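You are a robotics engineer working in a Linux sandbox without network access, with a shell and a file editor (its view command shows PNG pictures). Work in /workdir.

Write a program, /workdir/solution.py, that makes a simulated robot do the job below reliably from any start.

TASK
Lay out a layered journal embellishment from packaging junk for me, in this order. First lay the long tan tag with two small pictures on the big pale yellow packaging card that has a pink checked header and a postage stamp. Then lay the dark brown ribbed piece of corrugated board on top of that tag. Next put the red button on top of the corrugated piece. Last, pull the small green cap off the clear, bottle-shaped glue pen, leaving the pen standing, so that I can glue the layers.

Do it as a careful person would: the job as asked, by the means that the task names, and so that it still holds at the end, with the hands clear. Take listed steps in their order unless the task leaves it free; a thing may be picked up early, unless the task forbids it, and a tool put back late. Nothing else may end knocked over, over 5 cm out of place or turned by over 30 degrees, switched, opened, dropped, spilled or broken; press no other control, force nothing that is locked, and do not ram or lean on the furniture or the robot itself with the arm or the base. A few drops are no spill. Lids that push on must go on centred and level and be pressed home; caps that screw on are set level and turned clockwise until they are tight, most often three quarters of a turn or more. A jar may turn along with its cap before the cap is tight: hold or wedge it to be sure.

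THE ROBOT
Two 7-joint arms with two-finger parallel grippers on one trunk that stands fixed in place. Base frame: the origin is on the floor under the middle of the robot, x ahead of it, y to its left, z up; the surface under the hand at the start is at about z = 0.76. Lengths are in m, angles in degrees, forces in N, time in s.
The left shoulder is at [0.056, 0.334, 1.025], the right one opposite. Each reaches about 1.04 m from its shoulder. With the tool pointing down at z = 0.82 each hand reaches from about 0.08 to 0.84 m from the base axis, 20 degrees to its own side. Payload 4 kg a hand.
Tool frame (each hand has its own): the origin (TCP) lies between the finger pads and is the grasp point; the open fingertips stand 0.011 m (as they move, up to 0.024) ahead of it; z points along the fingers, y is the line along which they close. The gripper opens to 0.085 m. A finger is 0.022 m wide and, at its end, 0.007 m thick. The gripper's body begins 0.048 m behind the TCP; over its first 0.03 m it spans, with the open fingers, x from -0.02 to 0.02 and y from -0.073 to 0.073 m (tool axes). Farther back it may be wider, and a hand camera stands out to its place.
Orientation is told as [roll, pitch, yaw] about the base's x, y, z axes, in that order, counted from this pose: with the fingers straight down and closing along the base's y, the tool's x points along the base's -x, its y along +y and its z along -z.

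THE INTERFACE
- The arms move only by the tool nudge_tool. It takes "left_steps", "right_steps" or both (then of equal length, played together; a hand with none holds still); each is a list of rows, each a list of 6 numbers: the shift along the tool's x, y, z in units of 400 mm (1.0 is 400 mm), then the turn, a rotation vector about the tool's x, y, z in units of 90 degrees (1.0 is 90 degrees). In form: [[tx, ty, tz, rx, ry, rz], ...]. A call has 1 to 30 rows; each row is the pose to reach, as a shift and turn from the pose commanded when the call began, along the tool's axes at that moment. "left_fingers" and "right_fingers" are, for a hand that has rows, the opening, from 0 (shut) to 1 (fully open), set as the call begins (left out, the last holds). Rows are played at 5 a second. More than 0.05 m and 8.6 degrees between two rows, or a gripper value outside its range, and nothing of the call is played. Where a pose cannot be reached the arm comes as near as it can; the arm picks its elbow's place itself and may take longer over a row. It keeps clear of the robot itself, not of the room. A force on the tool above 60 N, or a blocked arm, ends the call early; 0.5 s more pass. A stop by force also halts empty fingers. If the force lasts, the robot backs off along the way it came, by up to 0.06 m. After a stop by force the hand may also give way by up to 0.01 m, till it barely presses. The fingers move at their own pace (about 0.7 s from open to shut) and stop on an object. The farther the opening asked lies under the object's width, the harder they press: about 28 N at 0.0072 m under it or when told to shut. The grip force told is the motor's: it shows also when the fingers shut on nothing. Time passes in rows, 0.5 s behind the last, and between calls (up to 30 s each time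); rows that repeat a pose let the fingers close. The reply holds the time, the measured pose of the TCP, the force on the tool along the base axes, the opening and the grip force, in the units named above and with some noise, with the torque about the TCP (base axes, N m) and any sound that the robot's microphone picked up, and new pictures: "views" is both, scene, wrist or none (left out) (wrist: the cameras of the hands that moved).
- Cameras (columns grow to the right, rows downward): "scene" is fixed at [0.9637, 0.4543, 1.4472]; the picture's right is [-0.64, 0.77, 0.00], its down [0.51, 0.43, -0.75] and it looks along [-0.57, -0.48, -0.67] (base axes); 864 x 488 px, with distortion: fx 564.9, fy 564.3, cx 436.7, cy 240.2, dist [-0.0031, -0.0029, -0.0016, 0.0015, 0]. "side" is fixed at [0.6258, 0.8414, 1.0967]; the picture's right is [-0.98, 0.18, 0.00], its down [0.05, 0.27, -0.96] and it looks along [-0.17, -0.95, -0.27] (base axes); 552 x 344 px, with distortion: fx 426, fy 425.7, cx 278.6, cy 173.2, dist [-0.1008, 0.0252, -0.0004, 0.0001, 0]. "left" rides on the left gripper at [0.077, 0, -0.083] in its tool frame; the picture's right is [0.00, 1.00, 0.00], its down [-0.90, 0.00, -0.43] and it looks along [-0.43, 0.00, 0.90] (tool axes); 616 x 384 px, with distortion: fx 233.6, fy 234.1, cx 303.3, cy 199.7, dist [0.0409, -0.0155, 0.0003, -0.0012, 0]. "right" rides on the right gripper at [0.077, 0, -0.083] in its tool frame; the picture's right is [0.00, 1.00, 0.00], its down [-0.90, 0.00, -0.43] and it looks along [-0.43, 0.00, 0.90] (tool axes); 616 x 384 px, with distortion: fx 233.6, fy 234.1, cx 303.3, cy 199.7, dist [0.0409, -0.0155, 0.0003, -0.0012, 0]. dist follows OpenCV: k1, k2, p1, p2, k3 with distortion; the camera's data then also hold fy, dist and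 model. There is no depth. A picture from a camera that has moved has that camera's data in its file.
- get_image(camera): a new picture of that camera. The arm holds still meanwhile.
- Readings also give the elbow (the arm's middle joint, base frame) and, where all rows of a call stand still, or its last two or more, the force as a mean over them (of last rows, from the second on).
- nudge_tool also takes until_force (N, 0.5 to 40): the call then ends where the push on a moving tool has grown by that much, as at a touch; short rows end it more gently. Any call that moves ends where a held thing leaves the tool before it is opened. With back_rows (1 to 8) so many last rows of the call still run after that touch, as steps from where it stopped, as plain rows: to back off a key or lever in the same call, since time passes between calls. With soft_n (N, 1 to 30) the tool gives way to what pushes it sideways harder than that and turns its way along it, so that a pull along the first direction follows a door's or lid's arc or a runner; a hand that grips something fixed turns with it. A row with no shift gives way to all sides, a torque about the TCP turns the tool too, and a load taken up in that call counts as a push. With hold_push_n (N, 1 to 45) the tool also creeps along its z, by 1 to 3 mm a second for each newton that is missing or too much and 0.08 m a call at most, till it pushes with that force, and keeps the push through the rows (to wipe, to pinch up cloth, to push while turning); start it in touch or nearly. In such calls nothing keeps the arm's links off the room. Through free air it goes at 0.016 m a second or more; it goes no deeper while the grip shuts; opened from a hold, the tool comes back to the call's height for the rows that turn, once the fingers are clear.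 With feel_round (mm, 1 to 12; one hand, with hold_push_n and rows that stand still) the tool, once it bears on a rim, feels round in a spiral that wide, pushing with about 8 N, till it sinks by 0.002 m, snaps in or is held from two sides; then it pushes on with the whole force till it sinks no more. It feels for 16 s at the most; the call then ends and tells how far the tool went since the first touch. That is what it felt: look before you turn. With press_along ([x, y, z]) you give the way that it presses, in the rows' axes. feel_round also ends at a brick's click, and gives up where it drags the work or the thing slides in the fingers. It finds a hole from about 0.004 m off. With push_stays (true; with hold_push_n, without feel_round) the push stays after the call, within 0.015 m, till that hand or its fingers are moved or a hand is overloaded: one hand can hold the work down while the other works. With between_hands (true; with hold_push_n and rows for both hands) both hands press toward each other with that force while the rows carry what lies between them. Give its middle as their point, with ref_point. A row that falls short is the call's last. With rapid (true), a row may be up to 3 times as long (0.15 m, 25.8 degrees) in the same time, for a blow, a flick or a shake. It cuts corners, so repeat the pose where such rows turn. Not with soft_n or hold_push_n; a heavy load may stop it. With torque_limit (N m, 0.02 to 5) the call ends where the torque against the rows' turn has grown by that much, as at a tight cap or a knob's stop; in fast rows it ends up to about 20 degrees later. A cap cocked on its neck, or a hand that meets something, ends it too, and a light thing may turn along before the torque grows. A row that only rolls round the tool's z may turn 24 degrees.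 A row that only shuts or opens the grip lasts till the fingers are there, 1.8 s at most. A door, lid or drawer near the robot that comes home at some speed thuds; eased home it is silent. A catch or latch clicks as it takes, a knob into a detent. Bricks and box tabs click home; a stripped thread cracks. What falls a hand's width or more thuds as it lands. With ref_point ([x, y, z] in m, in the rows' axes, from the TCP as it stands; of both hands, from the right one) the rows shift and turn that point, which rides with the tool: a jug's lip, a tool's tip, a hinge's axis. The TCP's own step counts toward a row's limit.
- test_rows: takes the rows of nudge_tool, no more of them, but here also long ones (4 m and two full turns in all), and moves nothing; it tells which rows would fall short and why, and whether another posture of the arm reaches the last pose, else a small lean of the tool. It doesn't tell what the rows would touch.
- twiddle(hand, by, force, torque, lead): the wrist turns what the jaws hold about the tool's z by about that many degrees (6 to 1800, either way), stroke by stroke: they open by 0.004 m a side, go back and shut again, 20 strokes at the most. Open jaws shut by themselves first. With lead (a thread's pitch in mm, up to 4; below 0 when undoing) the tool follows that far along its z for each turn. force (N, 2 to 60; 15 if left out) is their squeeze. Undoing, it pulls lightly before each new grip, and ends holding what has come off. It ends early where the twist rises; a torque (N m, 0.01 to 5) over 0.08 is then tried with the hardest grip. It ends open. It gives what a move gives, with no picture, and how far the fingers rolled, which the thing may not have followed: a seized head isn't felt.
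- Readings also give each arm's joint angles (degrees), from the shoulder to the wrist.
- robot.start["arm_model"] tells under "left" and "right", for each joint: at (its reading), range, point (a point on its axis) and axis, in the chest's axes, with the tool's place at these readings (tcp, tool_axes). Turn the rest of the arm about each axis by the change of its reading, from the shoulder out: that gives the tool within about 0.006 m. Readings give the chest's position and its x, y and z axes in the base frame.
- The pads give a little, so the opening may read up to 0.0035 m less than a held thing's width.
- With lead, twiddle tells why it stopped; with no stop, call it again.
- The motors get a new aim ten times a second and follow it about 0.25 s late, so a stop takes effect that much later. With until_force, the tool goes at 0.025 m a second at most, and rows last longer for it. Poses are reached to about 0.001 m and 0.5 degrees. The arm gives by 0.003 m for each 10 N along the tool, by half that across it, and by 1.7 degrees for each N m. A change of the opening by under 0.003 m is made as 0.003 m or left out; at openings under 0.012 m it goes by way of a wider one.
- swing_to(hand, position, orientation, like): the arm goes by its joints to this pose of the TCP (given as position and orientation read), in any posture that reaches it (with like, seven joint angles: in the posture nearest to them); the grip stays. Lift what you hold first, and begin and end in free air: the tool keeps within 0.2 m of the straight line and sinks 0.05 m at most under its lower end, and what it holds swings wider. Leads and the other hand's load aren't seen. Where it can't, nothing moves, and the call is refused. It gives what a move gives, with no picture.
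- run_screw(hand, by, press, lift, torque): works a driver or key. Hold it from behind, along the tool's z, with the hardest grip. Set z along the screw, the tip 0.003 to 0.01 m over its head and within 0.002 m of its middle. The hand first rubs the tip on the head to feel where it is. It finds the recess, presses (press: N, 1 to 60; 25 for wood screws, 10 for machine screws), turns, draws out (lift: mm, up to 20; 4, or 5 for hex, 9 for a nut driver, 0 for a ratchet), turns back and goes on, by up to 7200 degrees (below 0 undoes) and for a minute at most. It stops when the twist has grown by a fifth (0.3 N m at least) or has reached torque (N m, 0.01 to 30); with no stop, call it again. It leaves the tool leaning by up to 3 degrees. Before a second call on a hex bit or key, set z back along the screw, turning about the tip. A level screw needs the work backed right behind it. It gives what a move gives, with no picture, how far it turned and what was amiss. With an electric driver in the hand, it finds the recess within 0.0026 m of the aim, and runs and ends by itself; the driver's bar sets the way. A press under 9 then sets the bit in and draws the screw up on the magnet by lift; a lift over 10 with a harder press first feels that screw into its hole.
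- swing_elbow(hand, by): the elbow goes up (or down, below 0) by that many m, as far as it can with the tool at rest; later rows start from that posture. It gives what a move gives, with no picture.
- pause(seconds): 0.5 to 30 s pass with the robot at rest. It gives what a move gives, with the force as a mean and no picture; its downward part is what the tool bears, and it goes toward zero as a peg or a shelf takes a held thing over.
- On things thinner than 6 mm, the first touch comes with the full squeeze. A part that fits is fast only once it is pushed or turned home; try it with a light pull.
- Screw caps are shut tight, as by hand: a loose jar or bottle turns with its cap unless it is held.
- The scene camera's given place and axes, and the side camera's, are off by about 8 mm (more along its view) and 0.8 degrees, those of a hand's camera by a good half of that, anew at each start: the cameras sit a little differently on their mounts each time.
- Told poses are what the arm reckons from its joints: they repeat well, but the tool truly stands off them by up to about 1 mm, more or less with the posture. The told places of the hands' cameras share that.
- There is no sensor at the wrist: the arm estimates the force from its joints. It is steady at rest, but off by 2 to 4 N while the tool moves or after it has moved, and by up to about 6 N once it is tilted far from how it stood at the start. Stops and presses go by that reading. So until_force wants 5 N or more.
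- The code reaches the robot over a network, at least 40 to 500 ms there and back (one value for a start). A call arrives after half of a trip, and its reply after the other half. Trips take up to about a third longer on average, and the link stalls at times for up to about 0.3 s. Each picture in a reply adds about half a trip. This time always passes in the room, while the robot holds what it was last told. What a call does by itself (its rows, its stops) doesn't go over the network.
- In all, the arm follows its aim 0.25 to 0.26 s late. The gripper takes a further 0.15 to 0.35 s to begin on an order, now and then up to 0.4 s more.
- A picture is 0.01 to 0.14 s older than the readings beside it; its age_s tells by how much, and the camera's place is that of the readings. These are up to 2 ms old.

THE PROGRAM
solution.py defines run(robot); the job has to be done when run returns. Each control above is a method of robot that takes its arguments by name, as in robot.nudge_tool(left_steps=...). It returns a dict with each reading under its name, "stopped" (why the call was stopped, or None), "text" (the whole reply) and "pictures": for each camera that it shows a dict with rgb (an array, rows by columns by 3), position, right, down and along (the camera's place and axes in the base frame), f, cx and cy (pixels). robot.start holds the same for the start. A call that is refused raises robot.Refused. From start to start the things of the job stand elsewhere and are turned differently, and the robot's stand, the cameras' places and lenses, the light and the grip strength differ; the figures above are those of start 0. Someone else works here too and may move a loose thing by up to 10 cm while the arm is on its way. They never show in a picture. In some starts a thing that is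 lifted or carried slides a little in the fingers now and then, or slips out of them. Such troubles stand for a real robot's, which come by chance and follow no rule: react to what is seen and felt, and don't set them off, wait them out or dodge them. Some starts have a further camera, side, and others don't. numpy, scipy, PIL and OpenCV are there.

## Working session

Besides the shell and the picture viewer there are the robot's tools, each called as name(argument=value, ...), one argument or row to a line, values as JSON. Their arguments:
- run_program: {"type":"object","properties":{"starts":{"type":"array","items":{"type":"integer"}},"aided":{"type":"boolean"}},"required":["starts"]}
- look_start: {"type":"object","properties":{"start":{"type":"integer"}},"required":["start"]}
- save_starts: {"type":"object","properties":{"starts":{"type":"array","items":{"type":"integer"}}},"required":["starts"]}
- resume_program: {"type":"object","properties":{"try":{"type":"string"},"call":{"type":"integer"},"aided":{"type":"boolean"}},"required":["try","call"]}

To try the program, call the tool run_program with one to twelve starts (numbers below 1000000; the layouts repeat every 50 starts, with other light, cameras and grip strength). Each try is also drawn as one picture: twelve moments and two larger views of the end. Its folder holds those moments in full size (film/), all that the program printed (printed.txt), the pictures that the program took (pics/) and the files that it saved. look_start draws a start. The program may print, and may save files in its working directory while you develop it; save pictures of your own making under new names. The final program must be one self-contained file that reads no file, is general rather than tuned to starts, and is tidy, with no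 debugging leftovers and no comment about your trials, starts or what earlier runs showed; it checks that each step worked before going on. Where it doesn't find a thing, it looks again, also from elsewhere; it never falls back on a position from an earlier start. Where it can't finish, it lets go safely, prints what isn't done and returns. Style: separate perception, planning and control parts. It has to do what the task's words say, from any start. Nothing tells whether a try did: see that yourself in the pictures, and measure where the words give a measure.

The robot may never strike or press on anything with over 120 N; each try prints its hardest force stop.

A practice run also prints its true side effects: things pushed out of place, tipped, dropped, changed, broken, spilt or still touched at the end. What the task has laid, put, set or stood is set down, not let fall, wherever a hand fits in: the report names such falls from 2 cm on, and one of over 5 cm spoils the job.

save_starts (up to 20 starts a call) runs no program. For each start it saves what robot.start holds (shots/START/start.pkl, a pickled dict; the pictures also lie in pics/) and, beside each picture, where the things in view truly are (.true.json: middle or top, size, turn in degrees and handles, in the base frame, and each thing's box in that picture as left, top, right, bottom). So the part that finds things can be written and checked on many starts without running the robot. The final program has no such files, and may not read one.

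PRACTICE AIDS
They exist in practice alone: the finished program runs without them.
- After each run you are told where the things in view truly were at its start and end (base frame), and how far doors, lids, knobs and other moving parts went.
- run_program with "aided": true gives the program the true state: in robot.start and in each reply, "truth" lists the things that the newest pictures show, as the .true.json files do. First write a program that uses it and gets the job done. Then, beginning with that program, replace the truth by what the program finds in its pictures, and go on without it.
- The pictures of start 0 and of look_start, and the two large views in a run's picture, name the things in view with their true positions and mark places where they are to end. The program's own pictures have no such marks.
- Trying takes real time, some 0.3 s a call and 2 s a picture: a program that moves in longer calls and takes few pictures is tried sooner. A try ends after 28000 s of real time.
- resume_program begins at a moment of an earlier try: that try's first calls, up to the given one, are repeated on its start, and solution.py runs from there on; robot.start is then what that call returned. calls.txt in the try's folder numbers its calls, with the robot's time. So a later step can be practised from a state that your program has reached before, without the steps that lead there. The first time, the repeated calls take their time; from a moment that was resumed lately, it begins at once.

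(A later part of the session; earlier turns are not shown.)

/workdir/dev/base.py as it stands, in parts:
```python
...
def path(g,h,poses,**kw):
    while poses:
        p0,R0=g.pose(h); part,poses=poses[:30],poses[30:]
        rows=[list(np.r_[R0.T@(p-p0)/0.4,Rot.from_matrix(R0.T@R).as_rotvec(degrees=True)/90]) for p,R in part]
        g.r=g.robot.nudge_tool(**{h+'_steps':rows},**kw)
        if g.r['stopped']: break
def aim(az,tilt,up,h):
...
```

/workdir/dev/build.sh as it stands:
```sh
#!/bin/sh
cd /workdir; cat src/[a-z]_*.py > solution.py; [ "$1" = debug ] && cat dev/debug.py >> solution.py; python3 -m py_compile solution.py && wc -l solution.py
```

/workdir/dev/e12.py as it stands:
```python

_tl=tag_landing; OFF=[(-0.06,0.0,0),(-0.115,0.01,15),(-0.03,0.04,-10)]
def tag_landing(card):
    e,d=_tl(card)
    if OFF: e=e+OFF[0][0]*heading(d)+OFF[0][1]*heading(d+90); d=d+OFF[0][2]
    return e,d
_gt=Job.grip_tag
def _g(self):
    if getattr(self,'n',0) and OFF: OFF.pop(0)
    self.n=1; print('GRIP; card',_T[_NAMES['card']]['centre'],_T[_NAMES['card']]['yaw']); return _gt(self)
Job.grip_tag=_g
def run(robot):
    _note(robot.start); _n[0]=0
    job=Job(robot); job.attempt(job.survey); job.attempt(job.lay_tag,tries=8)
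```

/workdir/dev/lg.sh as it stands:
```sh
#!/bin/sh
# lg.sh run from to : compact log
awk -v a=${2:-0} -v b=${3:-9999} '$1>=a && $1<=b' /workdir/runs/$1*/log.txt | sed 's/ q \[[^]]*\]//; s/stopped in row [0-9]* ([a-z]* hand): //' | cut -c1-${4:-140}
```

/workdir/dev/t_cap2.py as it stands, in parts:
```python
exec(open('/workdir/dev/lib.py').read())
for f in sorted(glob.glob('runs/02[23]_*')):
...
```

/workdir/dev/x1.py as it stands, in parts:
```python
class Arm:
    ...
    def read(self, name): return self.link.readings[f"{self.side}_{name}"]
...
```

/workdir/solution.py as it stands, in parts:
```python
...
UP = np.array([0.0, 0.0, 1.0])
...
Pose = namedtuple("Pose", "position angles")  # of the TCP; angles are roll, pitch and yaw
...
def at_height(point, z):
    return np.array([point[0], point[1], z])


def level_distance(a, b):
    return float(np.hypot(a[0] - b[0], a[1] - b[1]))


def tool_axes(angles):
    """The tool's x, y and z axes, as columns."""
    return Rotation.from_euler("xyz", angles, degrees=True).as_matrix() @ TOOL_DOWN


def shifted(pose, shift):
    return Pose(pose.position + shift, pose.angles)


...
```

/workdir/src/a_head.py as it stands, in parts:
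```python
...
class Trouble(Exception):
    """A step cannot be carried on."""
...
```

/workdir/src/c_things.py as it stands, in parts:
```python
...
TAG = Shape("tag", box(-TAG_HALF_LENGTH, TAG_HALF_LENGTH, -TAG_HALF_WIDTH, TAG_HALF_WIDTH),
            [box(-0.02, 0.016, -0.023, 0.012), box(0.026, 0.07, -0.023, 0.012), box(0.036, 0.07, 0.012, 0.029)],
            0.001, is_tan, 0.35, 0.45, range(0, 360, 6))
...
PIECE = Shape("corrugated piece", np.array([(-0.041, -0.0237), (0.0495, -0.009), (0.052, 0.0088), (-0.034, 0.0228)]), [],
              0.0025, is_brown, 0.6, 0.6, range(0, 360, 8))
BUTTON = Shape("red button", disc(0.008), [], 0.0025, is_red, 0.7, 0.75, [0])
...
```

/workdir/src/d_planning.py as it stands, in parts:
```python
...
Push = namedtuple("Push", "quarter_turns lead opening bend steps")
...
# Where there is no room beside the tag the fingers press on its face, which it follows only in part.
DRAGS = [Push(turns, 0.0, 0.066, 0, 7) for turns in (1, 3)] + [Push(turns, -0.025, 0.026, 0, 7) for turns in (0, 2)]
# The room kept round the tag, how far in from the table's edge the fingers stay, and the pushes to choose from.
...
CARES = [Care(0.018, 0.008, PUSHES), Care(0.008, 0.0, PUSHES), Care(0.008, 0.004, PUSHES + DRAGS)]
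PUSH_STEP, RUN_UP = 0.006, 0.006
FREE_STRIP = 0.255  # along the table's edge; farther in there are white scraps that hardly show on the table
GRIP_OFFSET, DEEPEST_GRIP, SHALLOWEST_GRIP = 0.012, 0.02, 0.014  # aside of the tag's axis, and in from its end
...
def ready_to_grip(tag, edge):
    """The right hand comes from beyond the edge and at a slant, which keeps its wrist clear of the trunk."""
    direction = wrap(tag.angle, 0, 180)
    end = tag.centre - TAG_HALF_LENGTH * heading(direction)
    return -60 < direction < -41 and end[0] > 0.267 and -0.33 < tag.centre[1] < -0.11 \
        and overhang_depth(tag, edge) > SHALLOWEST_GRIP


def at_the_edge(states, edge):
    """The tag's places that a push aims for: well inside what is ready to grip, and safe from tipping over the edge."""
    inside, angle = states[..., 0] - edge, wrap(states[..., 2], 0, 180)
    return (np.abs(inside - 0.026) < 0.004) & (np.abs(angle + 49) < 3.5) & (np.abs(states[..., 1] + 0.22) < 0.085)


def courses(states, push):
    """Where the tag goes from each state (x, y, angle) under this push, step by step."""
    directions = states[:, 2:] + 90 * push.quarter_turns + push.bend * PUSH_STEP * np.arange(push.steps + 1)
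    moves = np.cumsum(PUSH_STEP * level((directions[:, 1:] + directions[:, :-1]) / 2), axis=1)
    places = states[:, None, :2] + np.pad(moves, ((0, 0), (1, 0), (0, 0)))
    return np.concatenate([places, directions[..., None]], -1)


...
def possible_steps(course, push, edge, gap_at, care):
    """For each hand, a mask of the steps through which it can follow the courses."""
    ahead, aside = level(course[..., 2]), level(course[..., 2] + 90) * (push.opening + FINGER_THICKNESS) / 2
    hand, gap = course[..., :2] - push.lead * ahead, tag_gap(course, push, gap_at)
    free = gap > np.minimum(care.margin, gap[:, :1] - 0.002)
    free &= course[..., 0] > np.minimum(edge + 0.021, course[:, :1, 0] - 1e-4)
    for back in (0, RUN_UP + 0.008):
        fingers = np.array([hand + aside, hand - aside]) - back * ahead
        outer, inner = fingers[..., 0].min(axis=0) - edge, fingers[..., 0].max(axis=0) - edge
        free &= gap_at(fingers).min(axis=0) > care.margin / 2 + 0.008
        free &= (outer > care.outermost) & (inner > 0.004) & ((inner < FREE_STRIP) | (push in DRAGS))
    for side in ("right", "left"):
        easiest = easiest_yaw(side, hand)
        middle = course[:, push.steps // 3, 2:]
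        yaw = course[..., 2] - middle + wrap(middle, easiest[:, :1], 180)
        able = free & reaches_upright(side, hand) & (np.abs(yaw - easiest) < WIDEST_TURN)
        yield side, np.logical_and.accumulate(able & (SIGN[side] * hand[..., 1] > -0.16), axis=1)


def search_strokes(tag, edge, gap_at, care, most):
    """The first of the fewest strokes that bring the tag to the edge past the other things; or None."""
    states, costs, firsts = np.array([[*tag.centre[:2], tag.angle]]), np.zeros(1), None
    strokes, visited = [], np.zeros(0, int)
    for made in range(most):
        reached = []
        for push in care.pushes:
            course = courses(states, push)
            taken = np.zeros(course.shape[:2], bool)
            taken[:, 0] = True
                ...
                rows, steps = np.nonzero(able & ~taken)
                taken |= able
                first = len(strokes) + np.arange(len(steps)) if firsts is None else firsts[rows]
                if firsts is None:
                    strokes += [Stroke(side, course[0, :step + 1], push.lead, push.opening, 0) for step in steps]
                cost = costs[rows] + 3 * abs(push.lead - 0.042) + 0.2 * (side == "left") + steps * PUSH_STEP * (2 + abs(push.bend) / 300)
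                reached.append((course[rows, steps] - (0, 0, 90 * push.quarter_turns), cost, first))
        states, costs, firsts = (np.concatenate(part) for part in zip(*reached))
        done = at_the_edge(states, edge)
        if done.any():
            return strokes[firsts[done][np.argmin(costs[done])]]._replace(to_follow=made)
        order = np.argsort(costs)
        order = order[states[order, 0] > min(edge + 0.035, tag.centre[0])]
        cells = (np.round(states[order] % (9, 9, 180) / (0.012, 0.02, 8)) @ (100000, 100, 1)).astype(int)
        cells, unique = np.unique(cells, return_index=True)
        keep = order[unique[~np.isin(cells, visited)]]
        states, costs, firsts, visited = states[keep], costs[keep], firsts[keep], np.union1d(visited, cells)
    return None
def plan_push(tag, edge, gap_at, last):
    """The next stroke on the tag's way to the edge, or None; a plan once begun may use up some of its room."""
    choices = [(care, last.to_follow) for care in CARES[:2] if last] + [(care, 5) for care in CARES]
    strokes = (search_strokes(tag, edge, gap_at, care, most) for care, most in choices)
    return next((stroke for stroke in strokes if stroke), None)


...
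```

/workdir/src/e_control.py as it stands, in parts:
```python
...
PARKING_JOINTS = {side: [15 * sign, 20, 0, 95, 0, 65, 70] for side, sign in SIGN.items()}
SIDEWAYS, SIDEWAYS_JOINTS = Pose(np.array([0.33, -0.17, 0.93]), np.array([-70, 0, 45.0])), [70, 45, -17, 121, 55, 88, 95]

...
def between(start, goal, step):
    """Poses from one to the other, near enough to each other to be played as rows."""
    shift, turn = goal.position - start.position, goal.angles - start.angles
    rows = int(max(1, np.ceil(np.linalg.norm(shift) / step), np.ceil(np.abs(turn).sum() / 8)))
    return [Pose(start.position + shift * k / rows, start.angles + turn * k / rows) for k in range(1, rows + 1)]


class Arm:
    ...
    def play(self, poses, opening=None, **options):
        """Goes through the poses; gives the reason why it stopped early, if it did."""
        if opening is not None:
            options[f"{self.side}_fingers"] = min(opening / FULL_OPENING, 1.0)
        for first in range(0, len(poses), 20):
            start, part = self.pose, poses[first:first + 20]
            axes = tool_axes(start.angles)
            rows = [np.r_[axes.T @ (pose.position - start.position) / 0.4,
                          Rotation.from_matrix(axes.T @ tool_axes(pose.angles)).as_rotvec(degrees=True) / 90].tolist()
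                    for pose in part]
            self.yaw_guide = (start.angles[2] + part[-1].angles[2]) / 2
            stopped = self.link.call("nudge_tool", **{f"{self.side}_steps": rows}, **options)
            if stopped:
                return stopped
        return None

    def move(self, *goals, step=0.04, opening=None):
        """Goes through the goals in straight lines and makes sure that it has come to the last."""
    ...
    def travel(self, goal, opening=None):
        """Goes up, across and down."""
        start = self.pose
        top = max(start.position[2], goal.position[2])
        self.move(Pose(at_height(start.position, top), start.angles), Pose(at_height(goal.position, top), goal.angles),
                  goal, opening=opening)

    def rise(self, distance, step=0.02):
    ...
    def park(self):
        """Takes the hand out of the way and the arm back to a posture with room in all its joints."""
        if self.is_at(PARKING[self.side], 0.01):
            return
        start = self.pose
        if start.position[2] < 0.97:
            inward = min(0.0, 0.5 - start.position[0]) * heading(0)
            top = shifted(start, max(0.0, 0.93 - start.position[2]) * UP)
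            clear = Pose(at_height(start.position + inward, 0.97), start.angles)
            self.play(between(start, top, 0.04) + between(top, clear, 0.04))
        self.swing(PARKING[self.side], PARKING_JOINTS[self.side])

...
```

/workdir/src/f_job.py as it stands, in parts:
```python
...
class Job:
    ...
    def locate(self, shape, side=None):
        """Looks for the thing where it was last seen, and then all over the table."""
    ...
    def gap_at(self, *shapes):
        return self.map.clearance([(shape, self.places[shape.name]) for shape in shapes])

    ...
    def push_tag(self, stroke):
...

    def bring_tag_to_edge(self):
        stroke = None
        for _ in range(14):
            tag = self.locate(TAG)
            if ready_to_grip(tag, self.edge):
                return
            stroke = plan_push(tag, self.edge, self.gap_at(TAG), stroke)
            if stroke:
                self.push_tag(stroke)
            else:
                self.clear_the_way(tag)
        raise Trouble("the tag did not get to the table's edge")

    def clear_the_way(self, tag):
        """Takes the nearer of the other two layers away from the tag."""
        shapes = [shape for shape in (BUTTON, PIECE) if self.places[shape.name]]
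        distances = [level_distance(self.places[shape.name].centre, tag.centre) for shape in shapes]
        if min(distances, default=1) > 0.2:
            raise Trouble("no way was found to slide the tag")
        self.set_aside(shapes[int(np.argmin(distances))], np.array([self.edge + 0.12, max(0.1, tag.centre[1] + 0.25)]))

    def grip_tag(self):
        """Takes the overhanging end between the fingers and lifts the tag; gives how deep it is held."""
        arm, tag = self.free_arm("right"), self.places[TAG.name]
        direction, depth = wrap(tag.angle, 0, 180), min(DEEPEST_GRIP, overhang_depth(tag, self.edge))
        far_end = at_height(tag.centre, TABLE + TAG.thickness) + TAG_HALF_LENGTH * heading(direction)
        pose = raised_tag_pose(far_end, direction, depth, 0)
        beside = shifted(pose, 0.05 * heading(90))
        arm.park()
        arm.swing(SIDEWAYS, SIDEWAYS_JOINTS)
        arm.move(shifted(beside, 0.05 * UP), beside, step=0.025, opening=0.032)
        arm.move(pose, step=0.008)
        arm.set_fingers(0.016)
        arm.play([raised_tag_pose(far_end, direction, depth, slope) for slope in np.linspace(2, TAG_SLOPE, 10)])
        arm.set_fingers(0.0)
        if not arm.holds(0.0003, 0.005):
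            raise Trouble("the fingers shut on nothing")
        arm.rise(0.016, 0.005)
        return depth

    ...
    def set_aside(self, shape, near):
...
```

run_program(
  starts=[8],
  aided=true,
)

```text
start 8: the program crashed; ended at 436 s after 202 calls; force stops 0; side effects: none; picture: runs/025_start8/film.png
truly, at the start (base frame, m): finished kraft tag middle [0.612, -0.168, 0.761], turned -106.0 degrees; cream hang card with a checked header middle [0.777, 0.145, 0.762], turned -85.0 degrees; piece of inked corrugated board middle [0.613, 0.061, 0.761], turned -79.0 degrees; red button middle [0.615, 0.253, 0.761], turned -139.0 degrees; glue pen middle [0.836, 0.032, 0.818], turned -116.0 degrees; strip of white gauze middle [0.695, -0.28, 0.761], its own corners [[0.673, -0.21, 0.761], [0.681, -0.355, 0.76], [0.717, -0.353, 0.76], [0.707, -0.207, 0.762]], 96% lying open; rose-gold stapler middle [0.779, -0.061, 0.774], turned 13.0 degrees; blue button middle [0.565, 0.27, 0.761], turned -90.0 degrees; staple magazine middle [0.777, -0.05, 0.774], turned to -0.0 degrees (shut 0.0, open 4.0); strip of peeled liner middle [0.8, -0.18, 0.76], turned -90.0 degrees; stapler arm middle [0.78, -0.028, 0.774], turned to -0.0 degrees (shut 0.0, open 7.0); short white slip of paper middle [0.65, -0.45, 0.76], its own corners [[0.641, -0.439, 0.76], [0.657, -0.461, 0.76], [0.662, -0.458, 0.76], [0.662, -0.458, 0.76]], 100% lying open; cap of the glue pen middle [0.835, 0.031, 0.871], turned -116.0 degrees; brown kraft card middle [0.81, -0.039, 0.76], turned -56.0 degrees; punch lever middle [0.855, -0.37, 0.81], turned to -0.0 degrees (shut 0.0, open 22.0); pale yellow card middle [0.872, -0.128, 0.76], turned -96.0 degrees
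truly, at the end (base frame, m): finished kraft tag middle [0.721, 0.139, 0.763], turned 5.0 degrees; cream hang card with a checked header middle [0.777, 0.145, 0.762], turned -85.0 degrees; piece of inked corrugated board middle [0.472, 0.246, 0.761], turned -78.0 degrees; red button middle [0.52, 0.18, 0.761], turned -142.0 degrees; glue pen middle [0.836, 0.032, 0.818], turned -116.0 degrees; blue button middle [0.565, 0.27, 0.761], turned -90.0 degrees; short white slip of paper middle [0.65, -0.45, 0.76], its own corners [[0.641, -0.439, 0.76], [0.657, -0.461, 0.76], [0.662, -0.458, 0.76], [0.662, -0.458, 0.76]], 100% lying open; strip of white gauze middle [0.695, -0.28, 0.761], its own corners [[0.673, -0.21, 0.761], [0.681, -0.355, 0.76], [0.717, -0.353, 0.76], [0.707, -0.207, 0.762]], 96% lying open; barcode flap of the game carton middle [0.739, 0.352, 0.772], turned to -0.1 degrees (shut -5.0, open 150.0); long white offcut middle [0.774, 0.436, 0.76], turned -89.0 degrees; blank manila tag middle [0.76, 0.55, 0.76], turned -84.0 degrees
truly, parts that move: staple magazine turns from 0 (shut) to 4 (open) degrees: -0 at the start, -0 to -0 on the way, -0 at the end; stapler arm turns from 0 (shut) to 7 (open) degrees: -0 at the start, -0 to -0 on the way, -0 at the end; punch lever turns from 0 (shut) to 22 (open) degrees: -0 at the start, -0 to -0 on the way, -0 at the end; barcode flap of the game carton turns from -5 (shut) to 150 (open) degrees: -0 at the start, -0.1 to -0 on the way, -0.1 at the end; blue side tab of the game carton turns from -5 (shut) to 150 (open) degrees: -0 at the start, -0.1 to -0 on the way, -0.1 at the end
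GRIP; card [0.777, 0.145, 0.762] -85.0
Trouble: the tag did not end on the card.
Trouble: no way was found to slide the tag.
Trouble: no way was found to slide the tag.
Trouble: no way was found to slide the tag.
Trouble: no way was found to slide the tag.
Trouble: no way was found to slide the tag.
Trouble: no way was found to slide the tag.
Trouble: no way was found to slide the tag.
Traceback (most recent call last):
  File "solution.py", line 1472, in run
    job=Job(robot); job.attempt(job.survey); job.attempt(job.lay_tag,tries=8)
                                             ~~~~~~~~~~~^^^^^^^^^^^^^^^^^^^^^
  File "solution.py", line 1372, in attempt
    return step(*arguments)
  File "solution.py", line 1135, in lay_tag
    self.bring_tag_to_edge()
    ~~~~~~~~~~~~~~~~~~~~~~^^
  File "solution.py", line 1101, in bring_tag_to_edge
    self.clear_the_way(tag)
    ~~~~~~~~~~~~~~~~~~^^^^^
  File "solution.py", line 1109, in clear_the_way
    raise Trouble("no way was found to slide the tag")
<run_path>.Trouble: no way was found to slide the tag
```

```bash
cd /workdir && dev/lg.sh 025 30 130 128 | grep "plan\|find tag 0.14\|>>" | head -24
```

```text
 33    find tag 0.14 [0.612, -0.165, 0.76] 254 err [-0.7, 1.4] -0.2
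 35    find tag 0.14 [0.612, -0.165, 0.76] 254 err [-0.8, 1.4] -0.3
 35    plan ('right', 0.066, [[0.612, -0.165, 524.239], [0.589, -0.159, 524.239]])
 44    find tag 0.14 [0.59, -0.16, 0.76] 252 err [-0.6, 1.4] -0.3
 44    plan ('right', 0.066, [[0.59, -0.16, 522.181], [0.449, -0.187, 579.181]])
 54    find tag 0.14 [0.455, -0.194, 0.76] 310 err [0.4, 1.7] -0.7
 54    plan ('right', 0.066, [[0.455, -0.194, 579.751], [0.427, -0.217, 579.751]])
 63    find tag 0.14 [0.428, -0.216, 0.76] 310 err [1.2, 1.8] -0.8
 63 >> GRIP; card [0.777, 0.145, 0.762] -85.0
 86    find tag 0.14 [0.717, 0.138, 0.762] 5 err [-2.4, 0.7] -0.6
 87 >> Trouble: the tag did not end on the card.
 95    find tag 0.14 [0.717, 0.137, 0.762] 5 err [-2.3, 0.5] -0.6
 97    find tag 0.14 [0.717, 0.137, 0.762] 5 err [-2.4, 0.4] -0.6
 97    plan None
117    find tag 0.14 [0.717, 0.137, 0.762] 5 err [-2.4, 0.4] -0.6
117    plan None
```

```bash
cd /workdir && python3 - <<'E'
import sys; sys.path.insert(0,'/workdir/dev'); from sub import sub
sub('src/d_planning.py',[
('''def search_strokes(tag, edge, gap_at, care, most):
    """The first of the fewest strokes that bring the tag to the edge past the other things; or None."""''','''def search_strokes(tag, edge, gap_at, care, most, aim):
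    """The first of the fewest strokes that bring the tag past the other things to what is aimed for; or None."""'''),
("        done = at_the_edge(states, edge)\n","        done = aim(states, edge, tag)\n"),
("def at_the_edge(states, edge):","def at_the_edge(states, edge, _):"),
('''def courses(''','''def on_the_way(states, edge, tag):
    """The places to make do with while the edge is too many strokes away: nearer to the open part of the table."""
    middle = np.array([edge + 0.13, -0.15])
    return np.linalg.norm(states[..., :2] - middle, axis=-1) < level_distance(tag.centre, middle) - 0.04


def courses('''),
('''    choices = [(care, last.to_follow) for care in CARES[:2] if last] + [(care, 5) for care in CARES]
    strokes = (search_strokes(tag, edge, gap_at, care, most) for care, most in choices)
''','''    choices = [(care, last.to_follow, at_the_edge) for care in CARES[:2] if last]
    choices += [(care, 5, at_the_edge) for care in CARES] + [(care, 3, on_the_way) for care in CARES[1:]]
    strokes = (search_strokes(tag, edge, gap_at, *choice) for choice in choices)
'''),
])
E
dev/build.sh debug; cat dev/e12.py >> solution.py
```

```text
1465 solution.py
```

run_program(
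  starts=[8],
  aided=true,
)

```text
start 8: the program crashed; ended at 598 s after 249 calls; force stops 0; side effects: none; picture: runs/026_start8/film.png
truly, at the start (base frame, m): finished kraft tag middle [0.612, -0.168, 0.761], turned -106.0 degrees; cream hang card with a checked header middle [0.777, 0.145, 0.762], turned -85.0 degrees; piece of inked corrugated board middle [0.613, 0.061, 0.761], turned -79.0 degrees; red button middle [0.615, 0.253, 0.761], turned -139.0 degrees; glue pen middle [0.836, 0.032, 0.818], turned -116.0 degrees; strip of white gauze middle [0.695, -0.28, 0.761], its own corners [[0.673, -0.21, 0.761], [0.681, -0.355, 0.76], [0.717, -0.353, 0.76], [0.707, -0.207, 0.762]], 96% lying open; rose-gold stapler middle [0.779, -0.061, 0.774], turned 13.0 degrees; blue button middle [0.565, 0.27, 0.761], turned -90.0 degrees; staple magazine middle [0.777, -0.05, 0.774], turned to -0.0 degrees (shut 0.0, open 4.0); strip of peeled liner middle [0.8, -0.18, 0.76], turned -90.0 degrees; stapler arm middle [0.78, -0.028, 0.774], turned to -0.0 degrees (shut 0.0, open 7.0); short white slip of paper middle [0.65, -0.45, 0.76], its own corners [[0.641, -0.439, 0.76], [0.657, -0.461, 0.76], [0.662, -0.458, 0.76], [0.662, -0.458, 0.76]], 100% lying open; cap of the glue pen middle [0.835, 0.031, 0.871], turned -116.0 degrees; brown kraft card middle [0.81, -0.039, 0.76], turned -56.0 degrees; punch lever middle [0.855, -0.37, 0.81], turned to -0.0 degrees (shut 0.0, open 22.0); pale yellow card middle [0.872, -0.128, 0.76], turned -96.0 degrees
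truly, at the end (base frame, m): finished kraft tag middle [0.612, 0.129, 0.762], turned 8.0 degrees; cream hang card with a checked header middle [0.772, 0.145, 0.762], turned -84.0 degrees; piece of inked corrugated board middle [0.471, 0.245, 0.761], turned -79.0 degrees; red button middle [0.615, 0.253, 0.761], turned -139.0 degrees; glue pen middle [0.833, 0.031, 0.818], turned -114.0 degrees; blue button middle [0.565, 0.27, 0.761], turned -90.0 degrees; short white slip of paper middle [0.65, -0.45, 0.76], its own corners [[0.641, -0.439, 0.76], [0.657, -0.461, 0.76], [0.662, -0.458, 0.76], [0.662, -0.458, 0.76]], 100% lying open; strip of white gauze middle [0.695, -0.28, 0.761], its own corners [[0.673, -0.21, 0.761], [0.681, -0.355, 0.76], [0.717, -0.353, 0.76], [0.707, -0.207, 0.762]], 96% lying open; barcode flap of the game carton middle [0.739, 0.352, 0.771], turned to -0.4 degrees (shut -5.0, open 150.0); long white offcut middle [0.774, 0.436, 0.76], turned -89.0 degrees; blank manila tag middle [0.76, 0.55, 0.76], turned -84.0 degrees
truly, parts that move: staple magazine turns from 0 (shut) to 4 (open) degrees: -0 at the start, -0 to -0 on the way, -0 at the end; stapler arm turns from 0 (shut) to 7 (open) degrees: -0 at the start, -0 to -0 on the way, -0 at the end; punch lever turns from 0 (shut) to 22 (open) degrees: -0 at the start, -0 to -0 on the way, -0 at the end; barcode flap of the game carton turns from -5 (shut) to 150 (open) degrees: -0 at the start, -0.4 to -0 on the way, -0.4 at the end; blue side tab of the game carton turns from -5 (shut) to 150 (open) degrees: -0 at the start, -0.2 to -0 on the way, -0.2 at the end
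 nudge_tool was refused: row 1 steps farther than a row can; nothing moved.
Trouble: nudge_tool was refused: row 1 steps farther than a row can; nothing moved.
Trouble: nudge_tool was refused: row 1 steps farther than a row can; nothing moved.
Trouble: nudge_tool was refused: row 1 steps farther than a row can; nothing moved.
Trouble: nudge_tool was refused: row 1 steps farther than a row can; nothing moved.
Trouble: nudge_tool was refused: row 1 steps farther than a row can; nothing moved.
Trouble: nudge_tool was refused: row 1 steps farther than a row can; nothing moved.
Traceback (most recent call last):
  File "solution.py", line 1479, in run
    job=Job(robot); job.attempt(job.survey); job.attempt(job.lay_tag,tries=8)
                                             ~~~~~~~~~~~^^^^^^^^^^^^^^^^^^^^^
  File "solution.py", line 1379, in attempt
    return step(*arguments)
  File "solution.py", line 1142, in lay_tag
    self.bring_tag_to_edge()
    ~~~~~~~~~~~~~~~~~~~~~~^^
  File "solution.py", line 1106, in bring_tag_to_edge
    self.push_tag(stroke)
    ~~~~~~~~~~~~~^^^^^^^^
  File "solution.py", line 1084, in push_tag
    tag = self.hover(arm, TAG, lambda place: stroke_poses(stroke, place)[0], stroke.opening)
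  File "solution.py", line 1070, in hover
    arm.travel(shifted(pose_for(before), HOVER * UP), FULL_OPENING)
    ~~~~~~~~~~^^^^^^^^^^^^^^^^^^^^^^^^^^^^^^^^^^^^^^^^^^^^^^^^^^^^^
  File "solution.py", line 930, in travel
    self.move(Pose(at_height(start.position, top), start.angles), Pose(at_height(goal.position, top), goal.angles),
    ~~~~~~~~~^^^^^^^^^^^^^^^^^^^^^^^^^^^^^^^^^^^^^^^^^^^^^^^^^^^^^^^^^^^^^^^^^^^^^^^^^^^^^^^^^^^^^^^^^^^^^^^^^^^^^^
  File "solution.py", line 920, in move
    stopped = self.play(poses[1:], opening)
  File "solution.py", line 910, in play
    stopped = self.link.call("nudge_tool", **{f"{self.side}_steps": rows}, **options)
  File "solution.py", line 1426, in _c
    try: return _call(self,control,**k)
                ~~~~~^^^^^^^^^^^^^^^^^^
  File "solution.py", line 857, in call
    raise Trouble(f"{control} was refused: {refusal}") from None
<run_path>.Trouble: nudge_tool was refused: row 1 steps farther than a row can; nothing moved
```

```bash
cd /workdir && dev/lg.sh 026 86 260 128 | grep "plan\|find tag 0.14\|>>" | awk '!s[$2 $3 $4 $5 $6 $7]++' | head -30; n=$(grep -m1 "row 1 steps" runs/026*/log.txt | awk '{print $1}'); awk -v a=$((n-9)) -v b=$n '$1>=a && $1<=b' runs/026*/log.txt | cut -c1-230
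```

```text
 86 >> Trouble: the tag did not end on the card.
 95    find tag 0.14 [0.708, 0.136, 0.762] 4 err [-2.8, 0.6] -0.1
 97    plan ('left', 0.026, [[0.708, 0.136, 184.368], [0.702, 0.135, 184.368]])
107    find tag 0.14 [0.702, 0.136, 0.76] 4 err [-3.3, 0.6] -0.1
107    plan ('left', 0.026, [[0.702, 0.136, 184.447], [0.666, 0.133, 184.447]])
116    find tag 0.14 [0.674, 0.134, 0.76] 5 err [-3.1, 1.7] -0.0
116    plan ('left', 0.026, [[0.674, 0.134, 185.46], [0.632, 0.13, 185.46]])
125    find tag 0.14 [0.641, 0.13, 0.76] 5 err [-2.7, 1.0] -0.2
125    plan None
145    find tag 0.14 [0.642, 0.13, 0.76] 5 err [-2.3, 1.0] -0.2
145    plan ('left', 0.026, [[0.642, 0.13, 185.274], [0.606, 0.127, 185.274]])
154    find tag 0.14 [0.607, 0.128, 0.76] 8 err [-2.9, 1.1] -0.0
154    plan ('right', 0.026, [[0.607, 0.128, 188.457], [0.566, 0.122, 188.457]])
158 >> Trouble: nudge_tool was refused: row 1 steps farther than a row can; nothing moved.
168    plan ('right', 0.026, [[0.607, 0.128, 188.478], [0.566, 0.122, 188.478]])
183    plan ('right', 0.026, [[0.607, 0.128, 188.491], [0.566, 0.122, 188.491]])
198    plan ('right', 0.026, [[0.607, 0.128, 188.496], [0.565, 0.122, 188.496]])
212    plan ('right', 0.026, [[0.607, 0.128, 188.441], [0.566, 0.122, 188.441]])
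227    plan ('right', 0.026, [[0.607, 0.128, 188.471], [0.566, 0.122, 188.471]])
241    plan ('right', 0.026, [[0.607, 0.128, 188.492], [0.566, 0.122, 188.492]])
149 t329 touch_down<push_tag<bring_tag_to_edge l [0.6233, 0.128, 0.7934] [0, 0, -175] Fz 0.5 w 0.0259 0.1 q [28, 54, 16, 71, -15, 57, -15] 
150 t332 touch_down<push_tag<bring_tag_to_edge l [0.6231, 0.1286, 0.7851] [0, 0, -175] Fz 1.5 w 0.0259 0.3 q [27, 54, 16, 71, -16, 57, -14] stopped in row 7 (left hand): the force on the tool changed by as much as was asked; the c
151 t334 push_tag<bring_tag_to_edge<lay_tag l [0.5807, 0.1241, 0.7851] [0, 0, -175] Fz 1.6 w 0.0259 0.7 q [30, 50, 16, 82, -15, 50, -15] 
151       ~ finished kraft [0.612, 0.129, 0.762] 8.0 1 [0.76, 0.764]
152 t335 move<push_tag<bring_tag_to_edge l [0.5805, 0.1246, 0.814] [0, 0, -175] Fz -0.1 w 0.0259 0.0 q [30, 47, 16, 81, -15, 54, -16] 
153 t337 move<travel<look_over l [0.566, 0.1416, 0.9176] [0, 0, 160] Fz -0.7 w 0.0851 0.1 q [26, 38, 11, 78, -7, 66, 6] 
154    find tag 0.14 [0.607, 0.128, 0.76] 8 err [-2.9, 1.1] -0.0
154    plan ('right', 0.026, [[0.607, 0.128, 188.457], [0.566, 0.122, 188.457]])
155 t344 park<free_arm<push_tag l [0.4997, 0.1411, 0.9698] [0, 0, 160] Fz 0.1 w 0.0851 0.1 q [30, 27, 11, 86, -5, 68, 2] 
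156 t349 swing<park<free_arm l [0.4005, 0.4402, 1.0002] [0, 0, 120] Fz 0.9 w 0.0851 0.1 q [-5, 10, 15, 105, -2, 66, 81] 
157 t354 move<travel<hover r [0.5812, 0.1045, 0.9998] [0, 0, -170] Fz 0.8 w 0.0851 0.1 q [40, 66, -3, 2, 3, 112, -29] 
158 t354 move<travel<hover r [0.5812, 0.1045, 0.9998] [0, 0, -170] Fz 0.8 w 0.0851 0.1 q [40, 66, -3, 2, 3, 112, -29] 
158 >> Trouble: nudge_tool was refused: row 1 steps farther than a row can; nothing moved.
```

```bash
cd /workdir && python3 - <<'E'
import sys; sys.path.insert(0,'/workdir/dev'); from sub import sub
sub('src/e_control.py',[
('''        for first in range(0, len(poses), 20):
            start, part = self.pose, poses[first:first + 20]
            axes = tool_axes(start.angles)
''','''        while poses:
            start = self.pose
            poses = between(start, poses[0], 0.045) + poses[1:]
            axes, part, poses = tool_axes(start.angles), poses[:20], poses[20:]
'''),
('''        """Goes up, across and down."""
        start = self.pose
        top = max(start.position[2], goal.position[2])
        self.move(Pose(at_height(start.position, top), start.angles), Pose(at_height(goal.position, top), goal.angles),
                  goal, opening=opening)
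''','''        """Goes up, across and down; a hand that is above everything on the table sinks as it goes across."""
        start = self.pose
        top = max(goal.position[2], min(start.position[2], ABOVE_ALL))
        self.move(shifted(start, max(0.0, top - start.position[2]) * UP), Pose(at_height(goal.position, top), goal.angles),
                  goal, opening=opening)
'''),
("max(0.0, 0.93 - start.position[2])","max(0.0, ABOVE_ALL - start.position[2])"),
("SIDEWAYS, SIDEWAYS_JOINTS =","ABOVE_ALL = 0.92  # from this height of the TCP on, the fingers clear the pen\nSIDEWAYS, SIDEWAYS_JOINTS ="),
])
E
dev/build.sh debug; cat dev/e12.py >> solution.py; sed -i 's/^OFF=.*//; s/OFF=\[(-0.06,0.0,0),/OFF=[(-0.13,0.0,0),/; s/(-0.115,0.01,15),(-0.03,0.04,-10)/(-0.075,0.01,15),(-0.03,0.04,-10)/' solution.py; grep -n "OFF=" solution.py
```

```text
1467 solution.py
1469:_tl=tag_landing; OFF=[(-0.13,0.0,0),(-0.075,0.01,15),(-0.03,0.04,-10)]
```

run_program(
  starts=[10],
  aided=true,
)

```text
start 10: the program crashed; ended at 2688 s after 1364 calls; force stops 0; side effects: aged card was pushed out of place; cream card was pushed out of place; picture: runs/027_start10/film.png
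truly, at the start (base frame, m): finished kraft tag middle [0.451, -0.205, 0.761], turned 147.0 degrees; cream hang card with a checked header middle [0.727, 0.195, 0.762], turned -85.0 degrees; piece of inked corrugated board middle [0.551, -0.016, 0.761], turned 22.0 degrees; red button middle [0.45, 0.197, 0.761], turned 172.0 degrees; glue pen middle [0.786, 0.082, 0.818], turned -116.0 degrees; blue button middle [0.515, 0.32, 0.761], turned -90.0 degrees; blue side tab of the game carton middle [0.717, 0.319, 0.772], turned to -0.0 degrees (shut -5.0, open 150.0); strip of white gauze middle [0.645, -0.23, 0.761], its own corners [[0.623, -0.16, 0.761], [0.631, -0.305, 0.76], [0.667, -0.303, 0.76], [0.657, -0.156, 0.762]], 96% lying open; barcode flap of the game carton middle [0.689, 0.402, 0.772], turned to -0.0 degrees (shut -5.0, open 150.0); cap of the glue pen middle [0.785, 0.081, 0.871], turned -116.0 degrees; plain white card middle [0.753, 0.207, 0.76], turned -97.0 degrees; rose-gold stapler middle [0.729, -0.011, 0.774], turned 13.0 degrees; staple magazine middle [0.727, 0.0, 0.774], turned to -0.0 degrees (shut 0.0, open 4.0); strip of peeled liner middle [0.75, -0.13, 0.76], turned -90.0 degrees; stapler arm middle [0.73, 0.022, 0.774], turned to -0.0 degrees (shut 0.0, open 7.0); short white slip of paper middle [0.6, -0.4, 0.76], its own corners [[0.591, -0.389, 0.76], [0.607, -0.411, 0.76], [0.612, -0.408, 0.76], [0.612, -0.408, 0.76]], 100% lying open
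truly, at the end (base frame, m): finished kraft tag middle [0.511, 0.13, 0.761], turned -157.0 degrees; cream hang card with a checked header middle [0.601, 0.15, 0.76], turned -82.0 degrees; piece of inked corrugated board middle [0.482, -0.05, 0.761], turned -10.0 degrees; red button middle [0.419, 0.272, 0.761], turned 174.0 degrees; glue pen middle [0.743, 0.074, 0.817], turned -70.0 degrees; blue button middle [0.515, 0.32, 0.761], turned -90.0 degrees; short white slip of paper middle [0.6, -0.4, 0.76], its own corners [[0.591, -0.389, 0.76], [0.607, -0.411, 0.76], [0.612, -0.408, 0.76], [0.612, -0.408, 0.76]], 100% lying open; barcode flap of the game carton middle [0.689, 0.402, 0.771], turned to -0.7 degrees (shut -5.0, open 150.0); strip of white gauze middle [0.645, -0.23, 0.761], its own corners [[0.623, -0.16, 0.761], [0.631, -0.305, 0.76], [0.667, -0.303, 0.76], [0.657, -0.156, 0.762]], 96% lying open; long white offcut middle [0.724, 0.486, 0.76], turned -89.0 degrees; blue side tab of the game carton middle [0.716, 0.319, 0.771], turned to -0.3 degrees (shut -5.0, open 150.0); blank manila tag middle [0.71, 0.6, 0.76], turned -84.0 degrees; windmill postage stamp middle [0.676, 0.184, 0.761], turned -84.0 degrees
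truly, parts that move: blue side tab of the game carton turns from -5 (shut) to 150 (open) degrees: -0 at the start, -0.3 to -0 on the way, -0.3 at the end; barcode flap of the game carton turns from -5 (shut) to 150 (open) degrees: -0 at the start, -0.7 to -0 on the way, -0.7 at the end; staple magazine turns from 0 (shut) to 4 (open) degrees: -0 at the start, -0 to -0 on the way, -0 at the end; stapler arm turns from 0 (shut) to 7 (open) degrees: -0 at the start, -0 to -0 on the way, -0 at the end; punch lever turns from 0 (shut) to 22 (open) degrees: -0 at the start, -0 to -0 on the way, -0 at the end
Trouble: the right hand fell short: stopped in row 3 (right hand): the held thing left the tool; the commanded pose is now the measured one.
Trouble: the right hand fell short: stopped in row 4 (right hand): the held thing left the tool; the commanded pose is now the measured one.
Trouble: the right hand fell short: stopped in row 3 (right hand): the held thing left the tool; the commanded pose is now the measured one.
Trouble: the tag did not get to the table's edge.
Trouble: the right hand fell short: stopped in row 3 (right hand): the held thing left the tool; the commanded pose is now the measured one.
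Traceback (most recent call last):
  File "solution.py", line 1481, in run
    job=Job(robot); job.attempt(job.survey); job.attempt(job.lay_tag,tries=8)
                                             ~~~~~~~~~~~^^^^^^^^^^^^^^^^^^^^^
  File "solution.py", line 1381, in attempt
    return step(*arguments)
  File "solution.py", line 1144, in lay_tag
    self.bring_tag_to_edge()
    ~~~~~~~~~~~~~~~~~~~~~~^^
  File "solution.py", line 1110, in bring_tag_to_edge
    self.clear_the_way(tag)
    ~~~~~~~~~~~~~~~~~~^^^^^
  File "solution.py", line 1119, in clear_the_way
    self.set_aside(shapes[int(np.argmin(distances))], np.array([self.edge + 0.12, max(0.1, tag.centre[1] + 0.25)]))
    ~~~~~~~~~~~~~~^^^^^^^^^^^^^^^^^^^^^^^^^^^^^^^^^^^^^^^^^^^^^^^^^^^^^^^^^^^^^^^^^^^^^^^^^^^^^^^^^^^^^^^^^^^^^^^^^
  File "solution.py", line 1208, in set_aside
    self.put(arm, shape, spot, tips_pose(arm.side, spot, arm.pose.angles[2], arm.opening))
    ~~~~~~~~^^^^^^^^^^^^^^^^^^^^^^^^^^^^^^^^^^^^^^^^^^^^^^^^^^^^^^^^^^^^^^^^^^^^^^^^^^^^^^
  File "solution.py", line 1195, in put
    self.carry(arm, shape, goal)
    ~~~~~~~~~~^^^^^^^^^^^^^^^^^^
  File "solution.py", line 1187, in carry
    arm.move(Pose(at_height(goal.position, TABLE + CARRY + tip_length(arm.opening)), goal.angles), step=0.025)
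    ~~~~~~~~^^^^^^^^^^^^^^^^^^^^^^^^^^^^^^^^^^^^^^^^^^^^^^^^^^^^^^^^^^^^^^^^^^^^^^^^^^^^^^^^^^^^^^^^^^^^^^^^^^
  File "solution.py", line 926, in move
    raise Trouble(f"the {self.side} hand fell short: {stopped or 'out of reach'}")
<run_path>.Trouble: the right hand fell short: stopped in row 3 (right hand): the held thing left the tool; the commanded pose is now the measured one
```

```bash
cd /workdir && dev/lg.sh 027 30 620 128 | grep "plan\|>>\|~ cream\|~ finished.* [0-9][0-9] \[" | cut -c1-105 | head -70
```

```text
 34    plan ('right', 0.066, [[0.455, -0.205, 236.975], [0.432, -0.232, 223.295]])
 43    plan ('right', 0.066, [[0.43, -0.231, 222.575], [0.381, -0.275, 222.575]])
 52 >> GRIP; card [0.727, 0.195, 0.762] -85.0
 59       ~ finished kraft [0.381, -0.278, 0.784] 131.0 17 [0.76, 0.809]
 60       ~ finished kraft [0.381, -0.279, 0.788] 131.0 20 [0.76, 0.815]
 61       ~ finished kraft [0.381, -0.278, 0.803] 131.0 21 [0.774, 0.831]
 64       ~ finished kraft [0.416, 0.169, 0.804] -175.0 21 [0.776, 0.833]
 66       ~ finished kraft [0.586, 0.184, 0.803] -175.0 22 [0.774, 0.832]
 67       ~ finished kraft [0.586, 0.184, 0.789] -175.0 20 [0.761, 0.817]
 68       ~ finished kraft [0.585, 0.184, 0.785] -175.0 17 [0.761, 0.809]
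 76 >> Trouble: the tag did not end on the card.
 86    plan ('left', 0.026, [[0.594, 0.182, 186.281], [0.552, 0.177, 186.281]])
 95    plan ('left', 0.026, [[0.565, 0.179, 187.175], [0.541, 0.176, 187.175]])
104    plan ('right', 0.066, [[0.552, 0.177, 457.116], [0.552, 0.183, 457.116]])
117    plan ('left', 0.066, [[0.551, 0.184, 277.792], [0.508, 0.105, 205.792]])
126    plan ('right', 0.066, [[0.502, 0.11, 204.799], [0.416, -0.005, 261.799]])
138    plan ('right', 0.066, [[0.422, -0.003, 261.709], [0.421, -0.021, 275.209]])
147    plan ('right', 0.066, [[0.422, -0.022, 274.251], [0.377, -0.141, 224.091]])
157 >> GRIP; card [0.727, 0.195, 0.762] -85.0
164       ~ finished kraft [0.371, -0.142, 0.784] 133.0 17 [0.76, 0.808]
165       ~ finished kraft [0.372, -0.143, 0.787] 133.0 20 [0.76, 0.815]
166       ~ finished kraft [0.372, -0.142, 0.801] 133.0 22 [0.772, 0.831]
169       ~ finished kraft [0.485, 0.123, 0.803] -160.0 21 [0.774, 0.832]
171       ~ finished kraft [0.645, 0.181, 0.803] -160.0 22 [0.774, 0.832]
172       ~ finished kraft [0.646, 0.182, 0.79] -160.0 20 [0.762, 0.818]
173       ~ finished kraft [0.644, 0.181, 0.785] -160.0 16 [0.762, 0.809]
181 >> Trouble: the tag did not end on the card.
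191    plan ('left', 0.026, [[0.652, 0.182, 200.778], [0.613, 0.167, 200.778]])
197       ~ cream hang car [0.702, 0.186, 0.761] -84.0 1 [0.76, 0.763]
200    plan ('left', 0.026, [[0.616, 0.168, 201.579], [0.594, 0.159, 201.579]])
206       ~ cream hang car [0.674, 0.177, 0.761] -83.0 1 [0.76, 0.762]
209    plan ('right', 0.026, [[0.588, 0.157, 202.181], [0.555, 0.144, 202.181]])
217       ~ cream hang car [0.635, 0.162, 0.761] -83.0 0 [0.76, 0.762]
222    plan ('right', 0.026, [[0.549, 0.142, 202.323], [0.521, 0.13, 202.323]])
230       ~ cream hang car [0.601, 0.15, 0.76] -82.0 0 [0.76, 0.761]
235    plan None
255    plan None
279    plan None
303    plan None
327    plan None
351    plan None
375    plan None
399    plan None
423    plan None
447    plan None
467 >> Trouble: the tag did not get to the table's edge.
477    plan None
501    plan None
525    plan None
538 >> Trouble: the right hand fell short: the held thing left the tool; the commanded pose is now the me
549    plan None
573    plan None
597    plan None
609 >> Trouble: the right hand fell short: the held thing left the tool; the commanded pose is now the me
620    plan None
```

```bash
cd /workdir && python3 - <<'E'
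import sys; sys.path.insert(0,'/workdir/dev'); from sub import sub
sub('src/d_planning.py',[
("[Push(turns, -0.025, 0.026, 0, 7) for turns in (0, 2)]","[Push(turns, -0.05, 0.026, 0, 7) for turns in (0, 2)]"),
("((inner < FREE_STRIP) | (push in DRAGS))","(inner < FREE_STRIP + 0.012 * (push in DRAGS))"),
("# along the table's edge; farther in there are white scraps that hardly show on the table","# along the table's edge; farther in, the fingers would drag papers that hardly show"),
])
s=open('src/f_job.py').read()
a=s.index('    def bring_tag_to_edge'); b=s.index('    def grip_tag')
s=s[:a]+'''    def bring_tag_to_edge(self):
        stroke, movable = None, [BUTTON, PIECE]
        for _ in range(16):
            tag = self.locate(TAG)
            if ready_to_grip(tag, self.edge):
                return
            stroke = plan_push(tag, self.edge, self.gap_at(TAG), stroke)
            if stroke:
                self.push_tag(stroke)
            else:
                self.clear_the_way(tag, movable)
        raise Trouble("the tag did not get to the table's edge")

    def clear_the_way(self, tag, movable):
        """Takes the nearest of these other layers away from the tag, and off the list."""
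        distances = [level_distance(self.locate(shape).centre, tag.centre) for shape in movable]
        if min(distances, default=1) > 0.2:
            raise Trouble("no way was found to slide the tag")
        self.set_aside(movable.pop(np.argmin(distances)), np.array([self.edge + 0.12, max(0.1, tag.centre[1] + 0.25)]))

'''+s[b:]
open('src/f_job.py','w').write(s)
E
dev/build.sh debug
```

```text
1466 solution.py
```

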